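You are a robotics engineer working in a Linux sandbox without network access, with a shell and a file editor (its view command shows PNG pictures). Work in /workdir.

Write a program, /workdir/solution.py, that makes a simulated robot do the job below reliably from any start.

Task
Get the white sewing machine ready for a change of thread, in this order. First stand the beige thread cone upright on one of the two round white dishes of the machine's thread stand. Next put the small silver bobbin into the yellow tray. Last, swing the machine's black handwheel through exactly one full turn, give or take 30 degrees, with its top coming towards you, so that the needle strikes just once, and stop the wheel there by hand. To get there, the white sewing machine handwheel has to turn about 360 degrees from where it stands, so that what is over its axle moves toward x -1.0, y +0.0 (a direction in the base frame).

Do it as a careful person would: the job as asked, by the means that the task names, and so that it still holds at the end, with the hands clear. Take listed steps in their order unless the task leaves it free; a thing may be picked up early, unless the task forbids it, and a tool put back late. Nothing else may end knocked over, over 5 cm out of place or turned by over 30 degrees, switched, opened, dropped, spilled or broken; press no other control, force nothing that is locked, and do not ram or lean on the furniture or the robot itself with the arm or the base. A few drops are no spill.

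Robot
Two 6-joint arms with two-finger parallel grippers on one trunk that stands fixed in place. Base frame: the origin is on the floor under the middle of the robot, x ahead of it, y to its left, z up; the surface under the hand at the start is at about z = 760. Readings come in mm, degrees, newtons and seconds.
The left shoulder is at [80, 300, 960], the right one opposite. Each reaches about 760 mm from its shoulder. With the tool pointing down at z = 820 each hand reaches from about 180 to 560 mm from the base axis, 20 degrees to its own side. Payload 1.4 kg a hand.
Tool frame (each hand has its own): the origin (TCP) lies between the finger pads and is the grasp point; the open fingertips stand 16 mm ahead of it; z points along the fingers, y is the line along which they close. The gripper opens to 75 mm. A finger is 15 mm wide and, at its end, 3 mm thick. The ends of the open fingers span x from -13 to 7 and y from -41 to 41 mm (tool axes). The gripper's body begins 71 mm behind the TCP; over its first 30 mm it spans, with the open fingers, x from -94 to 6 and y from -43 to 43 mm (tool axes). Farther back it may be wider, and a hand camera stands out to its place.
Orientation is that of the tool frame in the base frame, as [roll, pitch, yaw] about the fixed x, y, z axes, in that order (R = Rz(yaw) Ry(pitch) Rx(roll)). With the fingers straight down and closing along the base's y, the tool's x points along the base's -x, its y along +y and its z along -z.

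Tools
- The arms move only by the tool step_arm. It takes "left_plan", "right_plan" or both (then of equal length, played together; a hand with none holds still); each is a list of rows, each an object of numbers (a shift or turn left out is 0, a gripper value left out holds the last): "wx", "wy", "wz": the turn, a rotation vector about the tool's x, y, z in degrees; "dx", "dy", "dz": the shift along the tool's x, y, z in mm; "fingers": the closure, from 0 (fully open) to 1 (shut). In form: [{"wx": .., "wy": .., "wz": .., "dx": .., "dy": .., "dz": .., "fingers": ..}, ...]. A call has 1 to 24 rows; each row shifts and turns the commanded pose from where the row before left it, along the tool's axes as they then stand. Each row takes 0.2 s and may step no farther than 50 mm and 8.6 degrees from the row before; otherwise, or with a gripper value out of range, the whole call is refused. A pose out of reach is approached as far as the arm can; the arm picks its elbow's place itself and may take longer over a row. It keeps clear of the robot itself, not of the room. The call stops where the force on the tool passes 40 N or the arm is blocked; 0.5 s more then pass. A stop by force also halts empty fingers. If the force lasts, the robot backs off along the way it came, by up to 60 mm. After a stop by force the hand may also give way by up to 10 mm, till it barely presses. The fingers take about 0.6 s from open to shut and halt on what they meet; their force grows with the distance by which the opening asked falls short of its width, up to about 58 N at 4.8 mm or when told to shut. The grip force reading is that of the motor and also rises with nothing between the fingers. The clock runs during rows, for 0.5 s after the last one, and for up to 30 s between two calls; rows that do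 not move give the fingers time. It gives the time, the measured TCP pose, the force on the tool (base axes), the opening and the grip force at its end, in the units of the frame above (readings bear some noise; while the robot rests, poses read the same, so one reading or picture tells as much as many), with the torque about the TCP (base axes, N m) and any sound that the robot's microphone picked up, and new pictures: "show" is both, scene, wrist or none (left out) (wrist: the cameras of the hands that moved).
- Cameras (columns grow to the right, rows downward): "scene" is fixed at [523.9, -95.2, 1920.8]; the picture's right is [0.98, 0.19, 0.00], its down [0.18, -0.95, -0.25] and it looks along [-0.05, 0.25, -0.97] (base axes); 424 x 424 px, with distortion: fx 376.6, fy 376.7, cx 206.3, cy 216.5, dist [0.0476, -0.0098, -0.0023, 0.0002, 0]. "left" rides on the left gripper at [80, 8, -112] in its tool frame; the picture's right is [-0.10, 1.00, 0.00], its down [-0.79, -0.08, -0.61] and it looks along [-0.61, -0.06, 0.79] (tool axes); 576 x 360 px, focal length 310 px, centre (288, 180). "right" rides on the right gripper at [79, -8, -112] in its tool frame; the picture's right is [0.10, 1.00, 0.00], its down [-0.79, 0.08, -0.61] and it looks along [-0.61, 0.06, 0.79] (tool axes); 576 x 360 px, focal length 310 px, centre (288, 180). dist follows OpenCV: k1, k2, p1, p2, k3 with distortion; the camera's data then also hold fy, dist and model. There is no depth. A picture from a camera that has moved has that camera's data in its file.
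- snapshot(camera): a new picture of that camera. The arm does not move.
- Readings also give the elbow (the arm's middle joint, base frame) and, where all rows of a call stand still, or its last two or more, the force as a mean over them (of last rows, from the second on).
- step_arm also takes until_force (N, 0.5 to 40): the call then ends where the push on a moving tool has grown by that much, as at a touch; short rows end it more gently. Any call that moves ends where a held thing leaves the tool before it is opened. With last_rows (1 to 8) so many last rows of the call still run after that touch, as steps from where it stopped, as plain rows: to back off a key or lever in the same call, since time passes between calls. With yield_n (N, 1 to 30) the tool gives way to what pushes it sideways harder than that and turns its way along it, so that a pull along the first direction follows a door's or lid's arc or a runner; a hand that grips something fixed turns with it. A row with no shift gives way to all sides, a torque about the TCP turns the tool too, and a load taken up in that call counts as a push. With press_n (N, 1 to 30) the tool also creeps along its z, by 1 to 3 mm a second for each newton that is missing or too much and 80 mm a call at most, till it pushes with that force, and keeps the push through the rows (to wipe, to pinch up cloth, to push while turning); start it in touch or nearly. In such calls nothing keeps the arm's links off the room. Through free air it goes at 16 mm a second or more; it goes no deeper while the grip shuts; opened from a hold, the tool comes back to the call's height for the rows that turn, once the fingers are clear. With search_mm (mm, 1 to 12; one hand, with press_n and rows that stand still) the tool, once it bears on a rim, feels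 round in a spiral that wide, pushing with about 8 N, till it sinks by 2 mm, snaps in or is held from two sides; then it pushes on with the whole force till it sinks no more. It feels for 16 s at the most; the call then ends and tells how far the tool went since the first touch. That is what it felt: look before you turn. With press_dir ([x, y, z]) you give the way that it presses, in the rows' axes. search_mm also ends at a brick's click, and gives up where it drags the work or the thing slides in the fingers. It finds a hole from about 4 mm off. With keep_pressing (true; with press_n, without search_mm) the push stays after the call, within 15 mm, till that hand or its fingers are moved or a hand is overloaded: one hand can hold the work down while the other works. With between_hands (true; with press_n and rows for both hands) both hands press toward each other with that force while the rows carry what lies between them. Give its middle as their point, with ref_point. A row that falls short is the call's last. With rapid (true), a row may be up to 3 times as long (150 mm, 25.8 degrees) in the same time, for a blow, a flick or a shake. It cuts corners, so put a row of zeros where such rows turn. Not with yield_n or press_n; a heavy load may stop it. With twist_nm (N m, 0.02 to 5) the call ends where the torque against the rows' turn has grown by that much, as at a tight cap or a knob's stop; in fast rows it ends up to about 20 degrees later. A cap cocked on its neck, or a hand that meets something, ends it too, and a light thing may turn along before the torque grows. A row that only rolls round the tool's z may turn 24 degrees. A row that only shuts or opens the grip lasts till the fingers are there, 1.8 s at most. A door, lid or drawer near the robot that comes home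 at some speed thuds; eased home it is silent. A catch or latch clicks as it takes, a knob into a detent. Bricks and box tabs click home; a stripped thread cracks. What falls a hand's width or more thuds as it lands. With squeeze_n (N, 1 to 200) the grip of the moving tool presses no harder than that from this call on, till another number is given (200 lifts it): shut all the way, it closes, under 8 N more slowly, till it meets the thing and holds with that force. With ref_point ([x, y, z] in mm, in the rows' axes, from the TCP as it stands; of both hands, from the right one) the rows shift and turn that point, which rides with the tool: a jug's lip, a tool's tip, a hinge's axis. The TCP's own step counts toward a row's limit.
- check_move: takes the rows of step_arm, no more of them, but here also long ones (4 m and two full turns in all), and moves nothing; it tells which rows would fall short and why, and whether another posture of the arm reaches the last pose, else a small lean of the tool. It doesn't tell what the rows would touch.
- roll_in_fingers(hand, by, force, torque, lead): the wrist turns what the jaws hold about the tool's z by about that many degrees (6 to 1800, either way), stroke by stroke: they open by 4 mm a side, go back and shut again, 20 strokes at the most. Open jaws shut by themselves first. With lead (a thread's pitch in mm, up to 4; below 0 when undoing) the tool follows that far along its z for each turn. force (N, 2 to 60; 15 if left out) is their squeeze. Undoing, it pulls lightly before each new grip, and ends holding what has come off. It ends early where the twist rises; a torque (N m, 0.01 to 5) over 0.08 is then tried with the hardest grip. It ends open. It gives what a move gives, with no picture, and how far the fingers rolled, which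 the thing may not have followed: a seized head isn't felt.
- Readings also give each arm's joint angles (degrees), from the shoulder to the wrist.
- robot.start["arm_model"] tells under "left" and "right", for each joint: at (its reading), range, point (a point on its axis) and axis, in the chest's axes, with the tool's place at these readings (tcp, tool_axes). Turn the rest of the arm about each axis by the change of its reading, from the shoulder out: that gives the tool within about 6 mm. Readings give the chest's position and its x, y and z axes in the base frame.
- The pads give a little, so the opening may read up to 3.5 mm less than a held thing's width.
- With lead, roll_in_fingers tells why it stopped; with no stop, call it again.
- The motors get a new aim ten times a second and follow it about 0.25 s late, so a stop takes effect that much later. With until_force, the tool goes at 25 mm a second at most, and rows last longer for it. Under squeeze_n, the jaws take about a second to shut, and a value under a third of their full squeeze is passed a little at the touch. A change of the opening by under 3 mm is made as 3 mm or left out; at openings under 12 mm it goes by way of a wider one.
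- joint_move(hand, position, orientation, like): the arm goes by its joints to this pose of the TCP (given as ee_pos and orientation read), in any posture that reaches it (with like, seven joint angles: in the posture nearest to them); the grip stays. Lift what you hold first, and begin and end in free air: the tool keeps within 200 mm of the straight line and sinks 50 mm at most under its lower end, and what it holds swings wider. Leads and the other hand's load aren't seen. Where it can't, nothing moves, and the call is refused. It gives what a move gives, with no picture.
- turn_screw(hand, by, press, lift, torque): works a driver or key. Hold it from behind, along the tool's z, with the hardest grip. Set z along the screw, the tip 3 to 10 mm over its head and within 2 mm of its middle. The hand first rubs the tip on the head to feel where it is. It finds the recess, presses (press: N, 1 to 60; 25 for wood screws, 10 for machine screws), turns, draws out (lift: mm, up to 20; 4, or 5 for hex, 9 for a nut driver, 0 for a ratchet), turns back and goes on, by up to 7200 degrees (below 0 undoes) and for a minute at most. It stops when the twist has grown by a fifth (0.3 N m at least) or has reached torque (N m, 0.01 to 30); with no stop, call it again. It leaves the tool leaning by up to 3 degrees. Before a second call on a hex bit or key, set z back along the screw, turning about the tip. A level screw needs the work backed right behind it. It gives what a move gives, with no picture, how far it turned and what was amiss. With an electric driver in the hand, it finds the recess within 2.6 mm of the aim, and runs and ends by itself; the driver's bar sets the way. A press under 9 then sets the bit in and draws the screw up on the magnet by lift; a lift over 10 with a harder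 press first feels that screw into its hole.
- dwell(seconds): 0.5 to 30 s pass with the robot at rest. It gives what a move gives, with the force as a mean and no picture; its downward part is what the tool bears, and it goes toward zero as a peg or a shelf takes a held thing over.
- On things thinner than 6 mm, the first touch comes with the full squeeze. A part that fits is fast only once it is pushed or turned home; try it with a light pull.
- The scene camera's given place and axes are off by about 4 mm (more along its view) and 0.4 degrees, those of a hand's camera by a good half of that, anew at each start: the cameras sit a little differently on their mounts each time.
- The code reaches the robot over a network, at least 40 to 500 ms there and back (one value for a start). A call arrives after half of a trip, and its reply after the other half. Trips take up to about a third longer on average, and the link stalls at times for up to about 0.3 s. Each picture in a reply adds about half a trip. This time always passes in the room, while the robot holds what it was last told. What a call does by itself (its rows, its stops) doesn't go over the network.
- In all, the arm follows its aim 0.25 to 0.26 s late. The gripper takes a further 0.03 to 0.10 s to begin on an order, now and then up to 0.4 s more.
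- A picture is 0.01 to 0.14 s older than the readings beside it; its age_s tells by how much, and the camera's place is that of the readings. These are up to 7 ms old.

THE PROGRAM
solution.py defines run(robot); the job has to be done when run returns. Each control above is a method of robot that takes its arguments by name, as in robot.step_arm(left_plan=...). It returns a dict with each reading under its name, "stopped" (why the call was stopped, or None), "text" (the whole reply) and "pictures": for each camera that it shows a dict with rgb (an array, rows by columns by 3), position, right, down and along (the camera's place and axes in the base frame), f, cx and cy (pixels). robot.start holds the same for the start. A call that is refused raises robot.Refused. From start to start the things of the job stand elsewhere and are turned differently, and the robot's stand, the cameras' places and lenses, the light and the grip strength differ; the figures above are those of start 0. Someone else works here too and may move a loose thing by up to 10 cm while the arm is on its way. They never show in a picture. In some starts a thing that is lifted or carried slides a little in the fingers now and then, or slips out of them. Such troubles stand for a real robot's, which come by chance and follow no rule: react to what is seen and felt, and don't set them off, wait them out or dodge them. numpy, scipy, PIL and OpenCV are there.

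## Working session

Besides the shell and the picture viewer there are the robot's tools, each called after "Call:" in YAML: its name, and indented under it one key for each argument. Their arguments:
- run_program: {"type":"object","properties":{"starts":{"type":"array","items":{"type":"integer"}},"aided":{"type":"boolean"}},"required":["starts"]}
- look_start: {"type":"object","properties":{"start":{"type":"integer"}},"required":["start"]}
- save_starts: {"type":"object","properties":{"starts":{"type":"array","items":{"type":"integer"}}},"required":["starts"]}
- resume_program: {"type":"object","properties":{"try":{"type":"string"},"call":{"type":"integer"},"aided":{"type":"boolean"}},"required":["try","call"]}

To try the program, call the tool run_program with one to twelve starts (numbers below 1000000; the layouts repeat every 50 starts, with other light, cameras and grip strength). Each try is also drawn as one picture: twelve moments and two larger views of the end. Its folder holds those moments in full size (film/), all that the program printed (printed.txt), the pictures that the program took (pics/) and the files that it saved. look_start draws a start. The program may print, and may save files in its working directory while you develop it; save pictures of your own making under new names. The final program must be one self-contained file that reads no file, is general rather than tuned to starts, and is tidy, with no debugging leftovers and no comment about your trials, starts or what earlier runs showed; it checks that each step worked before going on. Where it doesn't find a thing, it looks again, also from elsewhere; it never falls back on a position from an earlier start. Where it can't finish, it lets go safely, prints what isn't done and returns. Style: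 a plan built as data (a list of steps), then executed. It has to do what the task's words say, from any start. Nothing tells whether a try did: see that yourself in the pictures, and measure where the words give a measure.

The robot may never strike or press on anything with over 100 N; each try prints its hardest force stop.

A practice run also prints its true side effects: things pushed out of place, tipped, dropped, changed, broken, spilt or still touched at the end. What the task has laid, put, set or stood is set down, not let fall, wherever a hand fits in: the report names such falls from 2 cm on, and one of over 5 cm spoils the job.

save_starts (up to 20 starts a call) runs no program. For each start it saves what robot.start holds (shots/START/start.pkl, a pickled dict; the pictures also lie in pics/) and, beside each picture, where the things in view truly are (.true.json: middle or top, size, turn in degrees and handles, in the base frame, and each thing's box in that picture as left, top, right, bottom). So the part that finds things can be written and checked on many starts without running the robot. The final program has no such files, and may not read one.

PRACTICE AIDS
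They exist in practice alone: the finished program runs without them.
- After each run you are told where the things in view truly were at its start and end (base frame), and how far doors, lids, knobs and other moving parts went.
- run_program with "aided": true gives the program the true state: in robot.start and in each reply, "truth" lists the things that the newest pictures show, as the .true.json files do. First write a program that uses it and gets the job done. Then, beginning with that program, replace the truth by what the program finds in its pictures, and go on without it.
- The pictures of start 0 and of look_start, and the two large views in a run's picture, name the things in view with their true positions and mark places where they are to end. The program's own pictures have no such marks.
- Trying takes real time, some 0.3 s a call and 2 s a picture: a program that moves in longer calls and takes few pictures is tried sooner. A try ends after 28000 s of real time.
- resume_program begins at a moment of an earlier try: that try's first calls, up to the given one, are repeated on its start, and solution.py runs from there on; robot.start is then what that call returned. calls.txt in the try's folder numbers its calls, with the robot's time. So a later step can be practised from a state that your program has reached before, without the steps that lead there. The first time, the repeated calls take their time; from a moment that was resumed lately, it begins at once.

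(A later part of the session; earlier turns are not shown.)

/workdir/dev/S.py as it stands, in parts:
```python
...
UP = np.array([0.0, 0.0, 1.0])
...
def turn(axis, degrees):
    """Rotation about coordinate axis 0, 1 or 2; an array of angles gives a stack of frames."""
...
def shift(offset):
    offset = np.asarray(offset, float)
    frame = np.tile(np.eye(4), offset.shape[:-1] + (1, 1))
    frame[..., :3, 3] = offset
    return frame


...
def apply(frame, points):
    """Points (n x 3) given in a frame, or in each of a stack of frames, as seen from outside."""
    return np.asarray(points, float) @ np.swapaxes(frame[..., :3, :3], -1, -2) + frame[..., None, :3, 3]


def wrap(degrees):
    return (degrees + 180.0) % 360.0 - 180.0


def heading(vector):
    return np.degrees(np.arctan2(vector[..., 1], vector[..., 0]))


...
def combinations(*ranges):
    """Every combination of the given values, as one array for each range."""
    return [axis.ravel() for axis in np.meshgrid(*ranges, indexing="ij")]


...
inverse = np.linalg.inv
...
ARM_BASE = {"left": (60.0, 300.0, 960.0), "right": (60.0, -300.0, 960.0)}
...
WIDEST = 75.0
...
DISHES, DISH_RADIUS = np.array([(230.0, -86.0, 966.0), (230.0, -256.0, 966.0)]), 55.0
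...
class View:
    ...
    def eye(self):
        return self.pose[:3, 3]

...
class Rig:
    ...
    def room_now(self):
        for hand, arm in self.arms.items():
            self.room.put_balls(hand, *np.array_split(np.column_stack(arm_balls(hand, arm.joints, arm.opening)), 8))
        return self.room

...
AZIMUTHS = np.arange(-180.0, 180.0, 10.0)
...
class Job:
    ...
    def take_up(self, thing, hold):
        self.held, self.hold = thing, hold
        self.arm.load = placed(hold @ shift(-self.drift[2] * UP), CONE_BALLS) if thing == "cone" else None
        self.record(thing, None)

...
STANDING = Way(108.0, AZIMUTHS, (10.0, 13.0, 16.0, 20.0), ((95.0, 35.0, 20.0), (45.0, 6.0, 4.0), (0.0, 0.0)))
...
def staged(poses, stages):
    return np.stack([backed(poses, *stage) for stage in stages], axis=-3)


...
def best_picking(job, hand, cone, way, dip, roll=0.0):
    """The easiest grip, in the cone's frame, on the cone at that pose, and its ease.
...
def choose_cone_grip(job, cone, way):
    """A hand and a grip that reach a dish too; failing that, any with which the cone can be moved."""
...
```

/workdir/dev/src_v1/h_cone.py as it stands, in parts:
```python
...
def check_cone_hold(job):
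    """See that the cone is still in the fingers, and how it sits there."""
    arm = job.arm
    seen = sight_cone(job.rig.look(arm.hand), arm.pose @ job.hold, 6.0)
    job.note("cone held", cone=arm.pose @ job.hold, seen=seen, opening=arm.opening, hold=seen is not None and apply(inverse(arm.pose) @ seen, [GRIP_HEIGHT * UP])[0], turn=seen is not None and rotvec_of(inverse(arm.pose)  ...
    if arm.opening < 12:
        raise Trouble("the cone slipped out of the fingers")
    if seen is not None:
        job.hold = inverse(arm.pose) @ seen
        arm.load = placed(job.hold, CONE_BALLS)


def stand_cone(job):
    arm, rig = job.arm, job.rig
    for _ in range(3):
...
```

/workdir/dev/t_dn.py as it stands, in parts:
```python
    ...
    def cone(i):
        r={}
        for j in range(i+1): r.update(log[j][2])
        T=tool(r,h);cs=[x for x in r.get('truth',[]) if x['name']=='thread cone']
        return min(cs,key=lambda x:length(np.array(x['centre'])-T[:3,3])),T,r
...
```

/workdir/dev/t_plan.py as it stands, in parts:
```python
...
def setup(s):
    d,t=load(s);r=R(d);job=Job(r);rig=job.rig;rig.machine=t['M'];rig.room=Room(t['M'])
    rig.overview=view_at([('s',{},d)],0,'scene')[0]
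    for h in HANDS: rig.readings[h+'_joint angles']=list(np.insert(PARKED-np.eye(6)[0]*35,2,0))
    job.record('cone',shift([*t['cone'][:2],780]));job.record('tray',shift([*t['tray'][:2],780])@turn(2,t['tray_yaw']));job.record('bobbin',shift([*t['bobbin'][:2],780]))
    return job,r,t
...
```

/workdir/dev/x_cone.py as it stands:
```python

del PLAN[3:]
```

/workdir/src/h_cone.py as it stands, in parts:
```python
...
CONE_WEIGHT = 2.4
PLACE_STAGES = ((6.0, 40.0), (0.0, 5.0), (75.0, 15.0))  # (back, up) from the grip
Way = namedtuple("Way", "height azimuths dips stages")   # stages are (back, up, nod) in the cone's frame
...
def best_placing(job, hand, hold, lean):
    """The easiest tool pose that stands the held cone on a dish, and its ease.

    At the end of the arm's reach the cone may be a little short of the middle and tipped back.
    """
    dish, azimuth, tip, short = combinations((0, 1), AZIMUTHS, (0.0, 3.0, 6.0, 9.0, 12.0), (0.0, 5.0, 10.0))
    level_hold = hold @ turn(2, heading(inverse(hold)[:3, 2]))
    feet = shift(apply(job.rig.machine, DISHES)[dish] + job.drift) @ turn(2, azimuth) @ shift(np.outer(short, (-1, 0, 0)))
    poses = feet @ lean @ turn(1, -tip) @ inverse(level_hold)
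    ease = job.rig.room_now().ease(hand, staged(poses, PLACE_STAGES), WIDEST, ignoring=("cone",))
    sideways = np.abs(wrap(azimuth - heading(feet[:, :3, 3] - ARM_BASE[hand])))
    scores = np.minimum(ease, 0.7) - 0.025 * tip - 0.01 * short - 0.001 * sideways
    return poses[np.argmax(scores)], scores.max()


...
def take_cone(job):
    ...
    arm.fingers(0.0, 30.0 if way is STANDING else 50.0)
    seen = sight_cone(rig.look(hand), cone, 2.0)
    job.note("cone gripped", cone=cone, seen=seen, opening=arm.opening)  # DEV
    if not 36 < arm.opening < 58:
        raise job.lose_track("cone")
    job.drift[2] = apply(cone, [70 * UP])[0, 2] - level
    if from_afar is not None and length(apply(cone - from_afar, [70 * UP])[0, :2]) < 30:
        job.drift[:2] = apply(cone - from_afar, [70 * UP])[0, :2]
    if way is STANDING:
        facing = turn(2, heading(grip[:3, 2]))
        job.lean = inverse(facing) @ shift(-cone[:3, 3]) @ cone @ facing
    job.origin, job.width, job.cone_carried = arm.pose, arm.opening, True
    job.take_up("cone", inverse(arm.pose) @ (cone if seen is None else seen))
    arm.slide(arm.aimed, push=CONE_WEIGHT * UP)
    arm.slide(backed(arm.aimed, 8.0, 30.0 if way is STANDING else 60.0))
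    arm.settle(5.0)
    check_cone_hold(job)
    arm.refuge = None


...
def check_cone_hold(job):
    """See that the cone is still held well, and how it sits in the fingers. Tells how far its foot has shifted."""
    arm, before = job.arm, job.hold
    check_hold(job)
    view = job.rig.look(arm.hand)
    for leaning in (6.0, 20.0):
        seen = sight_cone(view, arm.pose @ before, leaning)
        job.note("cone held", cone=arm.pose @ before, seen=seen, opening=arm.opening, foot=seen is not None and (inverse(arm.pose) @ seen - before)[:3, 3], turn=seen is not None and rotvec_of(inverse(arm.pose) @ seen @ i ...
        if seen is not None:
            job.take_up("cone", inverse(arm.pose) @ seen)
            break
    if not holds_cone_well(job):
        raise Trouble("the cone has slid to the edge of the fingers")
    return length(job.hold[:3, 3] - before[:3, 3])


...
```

```bash
cd /workdir && cat > dev/t_tip.py <<'EOF'
from t_plan import *
import S,sys
def make(tips,shorts,pt,ps):
    def best_placing(job, hand, hold, lean):
        dish, azimuth, tip, short = combinations((0, 1), AZIMUTHS, tips, shorts)
        level_hold = hold @ turn(2, heading(inverse(hold)[:3, 2]))
        feet = shift(apply(job.rig.machine, DISHES)[dish] + job.drift) @ turn(2, azimuth) @ shift(np.outer(short, (-1, 0, 0)))
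        poses = feet @ lean @ turn(1, -tip) @ inverse(level_hold)
        ease = job.rig.room_now().ease(hand, staged(poses, S.PLACE_STAGES), WIDEST, ignoring=("cone",))
        sideways = np.abs(wrap(azimuth - heading(feet[:, :3, 3] - ARM_BASE[hand])))
        scores = np.minimum(ease, 0.7) - pt(tip) - ps(short) - 0.001 * sideways
        k=np.argmax(scores);job.info=(tip[k],short[k],ease[k])
        return poses[k], scores.max()
    return best_placing
V=[(((6.0, 40.0), (0.0, 5.0), (75.0, 15.0)),make((0.,3.,6.,9.,12.),(0.,5.,10.),lambda t:.025*t,lambda s:.01*s)),
   (((16.0, 40.0), (0.0, 5.0), (75.0, 15.0)),make((0.,2.,4.,6.,8.,10.),(4.,9.,14.),lambda t:.02*t+.003*t*t,lambda s:.008*(s-4))),
   (((16.0, 40.0), (0.0, 5.0), (75.0, 15.0)),make((0.,2.,4.,6.,8.,10.),(4.,9.,14.),lambda t:.03*t+.005*t*t,lambda s:.008*(s-4)))]
def one(s):
    out=''
    for st,f in V:
        job,r,t=setup(s);S.PLACE_STAGES=st;S.best_placing=f
        h,g=S.choose_cone_grip(job,job.places['cone'],STANDING);dip=-np.degrees(np.arcsin(g[2,2]))
        pick=best_picking(job,h,job.places['cone'],STANDING,dip)[1]
        f(job,h,inverse(g),np.eye(4));a=job.info
        job.drift=np.r_[10*t['M'][:2,0],0];f(job,h,inverse(g),np.eye(4))
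        out+='| %s dip %2.0f pick %.2f tip %2d sh %2d e %.2f +10: %2d%s '%(h[0],dip,pick,*a,job.info[0],' R' if len(r.n)>1 else '  ')
    return s,out
if __name__=='__main__':
    for s,o in Pool(2).map(one,range(50)): print('%2d'%s,o)
EOF
cd dev && time python t_tip.py
```

```text
 0 | l dip 16 pick 0.92 tip  6 sh  0 e 0.75 +10:  6   | l dip 16 pick 0.92 tip  2 sh  4 e 0.66 +10:  2   | l dip 16 pick 0.92 tip  2 sh  4 e 0.66 +10:  2   
 1 | r dip 16 pick 0.89 tip  0 sh  0 e 0.74 +10:  0   | r dip 20 pick 0.97 tip  0 sh  4 e 0.77 +10:  0   | r dip 20 pick 0.97 tip  0 sh  4 e 0.77 +10:  0   
 2 | r dip 16 pick 0.87 tip  0 sh  0 e 0.74 +10:  0   | r dip 20 pick 0.97 tip  0 sh  4 e 0.77 +10:  0   | r dip 20 pick 0.97 tip  0 sh  4 e 0.77 +10:  0   
 3 | l dip 13 pick 0.72 tip  6 sh  0 e 0.75 +10:  9   | l dip 13 pick 0.72 tip  2 sh  9 e 0.67 +10:  4   | l dip 13 pick 0.72 tip  2 sh  9 e 0.67 +10:  4   
 4 | r dip 16 pick 0.92 tip  6 sh  0 e 0.85 +10:  9   | r dip 16 pick 0.92 tip  4 sh  4 e 0.85 +10:  4   | r dip 16 pick 0.92 tip  2 sh 14 e 0.91 +10:  4   
 5 | r dip 16 pick 0.92 tip  0 sh  0 e 0.74 +10:  0   | r dip 20 pick 1.00 tip  0 sh  4 e 0.77 +10:  0   | r dip 20 pick 1.00 tip  0 sh  4 e 0.77 +10:  0   
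 6 | r dip 16 pick 0.90 tip  6 sh  0 e 0.75 +10:  6   | r dip 16 pick 0.90 tip  2 sh  4 e 0.70 +10:  2   | r dip 16 pick 0.90 tip  2 sh  4 e 0.70 +10:  2   
 7 | r dip 16 pick 0.91 tip  0 sh  0 e 0.74 +10:  0   | r dip 20 pick 0.98 tip  0 sh  4 e 0.77 +10:  0   | r dip 20 pick 0.98 tip  0 sh  4 e 0.77 +10:  0   
 8 | r dip 20 pick 1.00 tip  0 sh  0 e 0.89 +10:  0   | r dip 20 pick 1.00 tip  0 sh  4 e 0.98 +10:  0   | r dip 20 pick 1.00 tip  0 sh  4 e 0.98 +10:  0   
 9 | r dip 16 pick 0.88 tip  6 sh  0 e 0.85 +10:  9   | r dip 16 pick 0.88 tip  4 sh  4 e 0.85 +10:  4   | r dip 16 pick 0.88 tip  2 sh 14 e 0.91 +10:  4   
10 | r dip 16 pick 0.92 tip  6 sh  0 e 0.85 +10:  9   | r dip 16 pick 0.92 tip  4 sh  4 e 0.85 +10:  4   | r dip 16 pick 0.92 tip  2 sh 14 e 0.91 +10:  4   
11 | r dip 16 pick 0.90 tip  6 sh  0 e 0.85 +10:  9   | r dip 16 pick 0.90 tip  4 sh  4 e 0.85 +10:  4   | r dip 16 pick 0.90 tip  2 sh 14 e 0.91 +10:  4   
12 | r dip 16 pick 0.92 tip  0 sh  0 e 0.74 +10:  0   | r dip 20 pick 1.00 tip  0 sh  4 e 0.77 +10:  0   | r dip 20 pick 1.00 tip  0 sh  4 e 0.77 +10:  0   
13 | r dip 20 pick 1.00 tip  0 sh  0 e 0.72 +10:  3   | r dip 20 pick 1.00 tip  0 sh  4 e 0.77 +10:  0   | r dip 20 pick 1.00 tip  0 sh  4 e 0.77 +10:  0   
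14 | r dip 20 pick 0.94 tip  3 sh  0 e 0.79 +10:  3   | r dip 20 pick 0.94 tip  0 sh  4 e 0.77 +10:  0   | r dip 20 pick 0.94 tip  0 sh  4 e 0.77 +10:  0   
15 | r dip 20 pick 0.68 tip  0 sh  5 e 0.78 +10:  3   | r dip 20 pick 0.68 tip  0 sh  4 e 0.77 +10:  0   | r dip 20 pick 0.68 tip  0 sh  4 e 0.77 +10:  0   
16 | l dip 16 pick 0.91 tip  6 sh  0 e 0.75 +10:  6   | l dip 16 pick 0.91 tip  2 sh  4 e 0.66 +10:  2   | l dip 16 pick 0.91 tip  2 sh  4 e 0.66 +10:  2   
17 | r dip 16 pick 0.84 tip  6 sh  0 e 0.85 +10:  9   | r dip 16 pick 0.84 tip  4 sh  4 e 0.85 +10:  4   | r dip 16 pick 0.84 tip  2 sh 14 e 0.91 +10:  4   
18 | r dip 16 pick 0.90 tip  0 sh  0 e 0.74 +10:  0   | r dip 20 pick 0.97 tip  0 sh  4 e 0.77 +10:  0   | r dip 20 pick 0.97 tip  0 sh  4 e 0.77 +10:  0   
19 | r dip 16 pick 0.92 tip  6 sh  0 e 0.85 +10:  9   | r dip 16 pick 0.92 tip  4 sh  4 e 0.85 +10:  4   | r dip 16 pick 0.92 tip  2 sh 14 e 0.91 +10:  4   
20 | r dip 16 pick 0.92 tip  0 sh  0 e 0.74 +10:  0   | r dip 20 pick 0.99 tip  0 sh  4 e 0.77 +10:  0   | r dip 20 pick 0.99 tip  0 sh  4 e 0.77 +10:  0   
21 | r dip 16 pick 0.89 tip  0 sh  0 e 0.74 +10:  0   | r dip 20 pick 0.95 tip  0 sh  4 e 0.77 +10:  0   | r dip 20 pick 0.95 tip  0 sh  4 e 0.77 +10:  0   
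22 | l dip 16 pick 0.92 tip  6 sh  0 e 0.75 +10:  6   | l dip 16 pick 0.92 tip  2 sh  4 e 0.66 +10:  2   | l dip 16 pick 0.92 tip  2 sh  4 e 0.66 +10:  2   
23 | r dip 16 pick 0.87 tip  0 sh  0 e 0.74 +10:  0   | r dip 20 pick 0.87 tip  0 sh  4 e 0.77 +10:  0   | r dip 20 pick 0.87 tip  0 sh  4 e 0.77 +10:  0   
24 | l dip 16 pick 0.87 tip  6 sh  0 e 0.75 +10:  6   | l dip 16 pick 0.87 tip  2 sh  4 e 0.66 +10:  2   | l dip 16 pick 0.87 tip  2 sh  4 e 0.66 +10:  2   
25 | l dip 13 pick 0.72 tip  6 sh  0 e 0.75 +10:  9   | l dip 16 pick 0.92 tip  4 sh  9 e 0.68 +10:  6   | l dip 13 pick 0.72 tip  2 sh  9 e 0.67 +10:  4   
26 | r dip 16 pick 0.91 tip  0 sh  0 e 0.74 +10:  0   | r dip 20 pick 1.00 tip  0 sh  4 e 0.77 +10:  0   | r dip 20 pick 1.00 tip  0 sh  4 e 0.77 +10:  0   
27 | r dip 16 pick 0.92 tip  6 sh  0 e 0.75 +10:  6   | r dip 16 pick 0.92 tip  2 sh  4 e 0.70 +10:  2   | r dip 16 pick 0.92 tip  2 sh  4 e 0.70 +10:  2   
28 | r dip 16 pick 0.77 tip  6 sh  0 e 0.85 +10:  9   | r dip 16 pick 0.77 tip  4 sh  4 e 0.85 +10:  4   | r dip 16 pick 0.77 tip  2 sh 14 e 0.91 +10:  4   
29 | r dip 16 pick 0.89 tip  0 sh  0 e 0.74 +10:  0   | r dip 20 pick 0.91 tip  0 sh  4 e 0.77 +10:  0   | r dip 20 pick 0.91 tip  0 sh  4 e 0.77 +10:  0   
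30 | r dip 16 pick 0.91 tip  0 sh  0 e 0.74 +10:  0   | r dip 20 pick 0.98 tip  0 sh  4 e 0.77 +10:  0   | r dip 20 pick 0.98 tip  0 sh  4 e 0.77 +10:  0   
31 | r dip 20 pick 0.95 tip  0 sh  0 e 0.89 +10:  0   | r dip 20 pick 0.95 tip  0 sh  4 e 0.98 +10:  0   | r dip 20 pick 0.95 tip  0 sh  4 e 0.98 +10:  0   
32 | r dip 16 pick 0.93 tip  0 sh  0 e 0.74 +10:  0   | r dip 20 pick 1.00 tip  0 sh  4 e 0.77 +10:  0   | r dip 20 pick 1.00 tip  0 sh  4 e 0.77 +10:  0   
33 | r dip 16 pick 0.91 tip  6 sh  0 e 0.85 +10:  9   | r dip 16 pick 0.91 tip  4 sh  4 e 0.85 +10:  4   | r dip 16 pick 0.91 tip  2 sh 14 e 0.91 +10:  4   
34 | r dip 16 pick 0.88 tip  0 sh  0 e 0.74 +10:  0   | r dip 20 pick 0.91 tip  0 sh  4 e 0.77 +10:  0   | r dip 20 pick 0.91 tip  0 sh  4 e 0.77 +10:  0   
35 | r dip 16 pick 0.92 tip  6 sh  0 e 0.85 +10:  9   | r dip 16 pick 0.92 tip  4 sh  4 e 0.85 +10:  4   | r dip 16 pick 0.92 tip  2 sh 14 e 0.91 +10:  4   
36 | r dip 16 pick 0.92 tip  0 sh  0 e 0.74 +10:  0   | r dip 20 pick 1.00 tip  0 sh  4 e 0.77 +10:  0   | r dip 20 pick 1.00 tip  0 sh  4 e 0.77 +10:  0   
37 | r dip 16 pick 0.92 tip  6 sh  0 e 0.85 +10:  9   | r dip 16 pick 0.92 tip  4 sh  4 e 0.85 +10:  4   | r dip 16 pick 0.92 tip  2 sh 14 e 0.91 +10:  4   
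38 | r dip 20 pick 0.97 tip  0 sh  0 e 0.89 +10:  0   | r dip 20 pick 0.97 tip  0 sh  4 e 0.98 +10:  0   | r dip 20 pick 0.97 tip  0 sh  4 e 0.98 +10:  0   
39 | r dip 16 pick 0.90 tip  0 sh  0 e 0.74 +10:  0   | r dip 20 pick 0.96 tip  0 sh  4 e 0.77 +10:  0   | r dip 20 pick 0.96 tip  0 sh  4 e 0.77 +10:  0   
40 | r dip 16 pick 0.89 tip  6 sh  0 e 0.75 +10:  6   | r dip 16 pick 0.89 tip  2 sh  4 e 0.70 +10:  2   | r dip 16 pick 0.89 tip  2 sh  4 e 0.70 +10:  2   
41 | l dip 16 pick 0.87 tip  9 sh  0 e 0.80 +10:  9   | l dip 16 pick 0.87 tip  4 sh  9 e 0.68 +10:  6   | l dip 13 pick 0.67 tip  2 sh  9 e 0.67 +10:  4   
42 | l dip 16 pick 0.86 tip  9 sh  0 e 0.80 +10:  9   | l dip 16 pick 0.86 tip  4 sh  9 e 0.68 +10:  6   | l dip 13 pick 0.66 tip  2 sh  9 e 0.67 +10:  4   
43 | r dip 16 pick 0.91 tip  6 sh  0 e 0.85 +10:  9   | r dip 16 pick 0.91 tip  4 sh  4 e 0.85 +10:  4   | r dip 16 pick 0.91 tip  2 sh 14 e 0.91 +10:  4   
44 | r dip 16 pick 0.92 tip  0 sh  0 e 0.74 +10:  0   | r dip 20 pick 1.00 tip  0 sh  4 e 0.77 +10:  0   | r dip 20 pick 1.00 tip  0 sh  4 e 0.77 +10:  0   
45 | r dip 20 pick 1.00 tip  0 sh  0 e 0.89 +10:  0   | r dip 20 pick 1.00 tip  0 sh  4 e 0.98 +10:  0   | r dip 20 pick 1.00 tip  0 sh  4 e 0.98 +10:  0   
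46 | r dip 16 pick 0.92 tip  0 sh  0 e 0.74 +10:  0   | r dip 20 pick 1.00 tip  0 sh  4 e 0.77 +10:  0   | r dip 20 pick 1.00 tip  0 sh  4 e 0.77 +10:  0   
47 | r dip 16 pick 0.89 tip  6 sh  0 e 0.85 +10:  9   | r dip 16 pick 0.89 tip  4 sh  4 e 0.85 +10:  4   | r dip 16 pick 0.89 tip  2 sh 14 e 0.91 +10:  4   
48 | r dip 16 pick 0.92 tip  0 sh  0 e 0.74 +10:  0   | r dip 20 pick 0.99 tip  0 sh  4 e 0.77 +10:  0   | r dip 20 pick 0.99 tip  0 sh  4 e 0.77 +10:  0   
49 | r dip 20 pick 0.98 tip  0 sh  0 e 0.83 +10:  0   | r dip 20 pick 0.98 tip  0 sh  4 e 0.91 +10:  0   | r dip 20 pick 0.98 tip  0 sh  4 e 0.91 +10:  0   
real	0m15.365s
user	0m26.568s
sys	0m0.510s
```

```bash
cd /workdir && python - <<'EOF'
p='src/h_cone.py';s=open(p).read()
def rep(a,b):
    global s
    assert s.count(a)==1,a
    s=s.replace(a,b)
rep("PLACE_STAGES = ((6.0, 40.0),","PLACE_STAGES = ((16.0, 40.0),")
rep('''    At the end of the arm's reach the cone may be a little short of the middle and tipped back.
''','''    At the end of the arm's reach the cone may be tipped back a little. It then rocks forward when let go,
    so it is set down short of the middle.
''')
rep("(0.0, 3.0, 6.0, 9.0, 12.0), (0.0, 5.0, 10.0))","(0.0, 2.0, 4.0, 6.0, 8.0, 10.0), (4.0, 9.0, 14.0))")
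rep("- 0.025 * tip - 0.01 * short - 0.001 * sideways","- 0.02 * tip - 0.003 * tip ** 2 - 0.008 * (short - 4.0) - 0.001 * sideways")
rep('''    if way is STANDING:
        facing = turn(2, heading(grip[:3, 2]))
        job.lean = inverse(facing) @ shift(-cone[:3, 3]) @ cone @ facing
''','''    cone = cone if seen is None else seen
    if way is STANDING:
        facing = turn(2, heading(grip[:3, 2]))
        job.lean = inverse(facing) @ shift(70 * UP - apply(cone, [70 * UP])[0]) @ cone @ facing
''')
rep('''inverse(arm.pose) @ (cone if seen is None else seen))''','''inverse(arm.pose) @ cone)''')
rep('''            job.take_up("cone", inverse(arm.pose) @ seen)
            break
''','''            hold = inverse(arm.pose) @ seen
            if hold[:3, 2] @ before[:3, 2] > np.cos(np.radians(5.0)):  # the camera cannot tell so small a tilt
                hold = shift(apply(hold - before, [inverse(before)[:3, 3]])[0]) @ before
            job.take_up("cone", hold)
            break
''')
open(p,'w').write(s)
EOF
python dev/build.py dev dev/x_cone.py; cat src/j_wheel.py
```

```text
# ---------------------------------------------------------------- the handwheel
# The shut fingertips press on the wheel's face, a quarter turn from its white mark, and take it round like a crank.

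FULL_TURN, CLOSE_ENOUGH = 360.0, 18.0
CRANK_RADIUS, CRANK_LEAD, CRANK_PRESS = 38.0, -90.0, 9.0
MOST_BEND = 12.5                         # how far the push may bend the arm's springy joints, in all
NAIL = np.array([-6.0, 3.0, FINGERTIP])  # the point of the fingertips that meets the wheel


def crank_poses(wheel, slant, angles, gap, radius=CRANK_RADIUS):
    return wheel @ shift(spoke(np.asarray(angles, float), radius) - (0, gap, 0)) @ slant @ shift(-NAIL)


def nail_place(arm, wheel):
    """The angle, gap and radius at which the fingertips are before the wheel's face."""
    x, y, z = apply(inverse(wheel) @ arm.pose, [NAIL])[0]
    return np.degrees(np.arctan2(-x, z)), -y, np.hypot(x, z)


def choose_crank(job, wheel):
    """The hand, and its orientation in the wheel's frame, that go round most easily with reach to spare."""
    azimuths, dips = combinations(np.arange(45.0, 116.0, 5.0), np.arange(0.0, 31.0, 5.0))
    slants = aim(azimuths, dips)
    poses = np.stack([crank_poses(wheel, slants, angle, gap, radius) for angle in range(0, 360, 45)
                      for gap, radius in ((-12.0, CRANK_RADIUS + 14), (60.0, CRANK_RADIUS))], axis=1)
    options = []
    for hand in HANDS:
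        ease = job.rig.room_now().ease(hand, poses, 0.0, touching=("wheel", "machine"))
        scores = np.minimum(ease, 0.7) - 0.01 * np.abs(azimuths - 90) - 0.012 * np.abs(dips - 9)
        options.append((scores.max(), hand, np.argmax(scores)))
    score, hand, best = max(options)
    job.note("crank", score=score, which=hand, az=azimuths[best], dip=dips[best])  # DEV
    if score < -0.6:
        raise Trouble("neither arm reaches the wheel")
    return hand, slants[best]


def read_wheel(job, wheel, reach, leeway=180.0):
    """Look at the wheel and add up how far its mark has come. Gives the wheel's frame and whether the mark showed.

    A mark counts if, within the leeway, it has come no farther than the fingertips have.
    """
    view = job.rig.look(job.arm.hand)
    seen = sight_wheel(view, wheel, reach)
    mark = None if seen is None else find_mark(view, seen)
    odds = 0.0 if mark is None or job.mark is None else wrap(mark - job.mark - job.unseen / 2)
    marked = mark is not None and abs(odds) <= abs(job.unseen) / 2 + leeway
    if marked:
        job.mark, job.turned, job.unseen = mark, job.turned + job.unseen / 2 + odds, 0.0
    nail = apply(inverse(wheel) @ job.arm.pose, [NAIL])[0]  # DEV
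    job.note("wheel", wheel=wheel, seen=seen, mark=mark, turned=job.turned, unseen=job.unseen, true=[x["now"] for x in job.rig.readings.get("truth", []) if "handwheel" in x["name"]], nail=[np.hypot(nail[0], nail[2]), np.degrees(np.arctan2(-nail[0], nail[2])) % 360, nail[1]])  # DEV
    return wheel if seen is None else seen, marked


def turn_left(job):
    return FULL_TURN - job.turned - job.unseen


def face_wheel(job, wheel, slant):
    """Hold the hand before the wheel where its camera sees the mark, and give the wheel's frame."""
    for angle, gap in ((90.0, 70.0), (180.0, 70.0), (270.0, 70.0), (90.0, 40.0), (0.0, 90.0)):
        job.arm.travel(crank_poses(wheel, slant, angle, gap))
        job.arm.settle(4.0)
        wheel, marked = read_wheel(job, wheel, 36.0)
        if marked:
            return wheel
    raise Trouble("the wheel's mark does not show")


def stroke_wheel(job, wheel, slant, stroke, press, drive):
    """Take the wheel on from where the fingertips are; tells by how many degrees they followed."""
    arm = job.arm
    angle, gap, radius = nail_place(arm, wheel)
    if gap < -22 or not 12 < radius < WHEEL_RADIUS + 8:
        raise Trouble("the fingertips have slid from their place on the wheel")
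    angles = angle + np.linspace(0, stroke, 6)
    pushes = ((0, press, 0) + spoke(angles + 90, np.sign(stroke) * drive)) @ wheel[:3, :3].T
    poses = crank_poses(wheel, slant, angles, gap, radius)
    path = solve_joints(arm.hand, poses, 12.0)
    bend = length(rotvec_of(inverse(poses) @ tool_pose(arm.hand, path + spring(arm.hand, path, pushes)))).max()
    job.note("stroke", drive=drive, press=press, stroke=stroke, bend=bend)  # DEV
    try:
        arm.follow(path, 6.0, pushes * min(1.0, MOST_BEND / bend))
    finally:
        followed = wrap(nail_place(arm, wheel)[0] - angle)
        job.unseen += followed
    job.note("twist", moved=followed, twist=length(rotvec_of(inverse(arm.pose) @ arm.command)), off=length((arm.pose - arm.command)[:3, 3]))  # DEV
    return followed


def crank(job, wheel, slant):
    """Take the wheel round to the end of its turn, hold it still there and lift off.

    The drive grows where the fingertips fall short of a stroke, the press where the mark falls short of them.
    """
    arm, seat, way = job.arm, job.mark + CRANK_LEAD, np.sign(turn_left(job))
    press, drive = CRANK_PRESS, 2.3
    arm.slide(crank_poses(wheel, slant, seat, 20.0), 20.0)
    arm.settle()
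    wheel = read_wheel(job, wheel, 12.0, 30.0)[0]
    arm.slide(crank_poses(wheel, slant, seat, -4.0))
    arm.rest(press * wheel[:3, 1])
    for _ in range(50):
        expected = turn_left(job)
        read_wheel(job, wheel @ shift([0, -nail_place(arm, wheel)[1], 0]), 9.0, 45.0)
        if way * turn_left(job) < 5:
            break
        press = np.clip(press + 0.08 * way * (turn_left(job) - expected), max(CRANK_PRESS, 1.6 * drive), 16.0)
        stroke = way * np.clip(0.4 * way * turn_left(job), 7.0, 25.0)
        drive = np.clip(drive + 0.04 * way * (stroke - stroke_wheel(job, wheel, slant, stroke, press, drive)), 0.0, 9.0)
    arm.rest(press * wheel[:3, 1])
    arm.slide(arm.aimed, push=np.zeros(3))
    arm.slide(shift(-30 * wheel[:3, 1]) @ arm.aimed)


def turn_wheel(job):
    wheel = job.rig.machine @ shift(WHEEL_FACE)
    hand, slant = choose_crank(job, wheel)
    job.use(hand).fingers(0.0, 15.0)
    wheel = face_wheel(job, wheel, slant)
    if not wheel_has_turned(job):
        crank(job, wheel, slant)
        face_wheel(job, wheel, slant)


def wheel_has_turned(job):
    return job.unseen == 0 and abs(turn_left(job)) < CLOSE_ENOUGH
```

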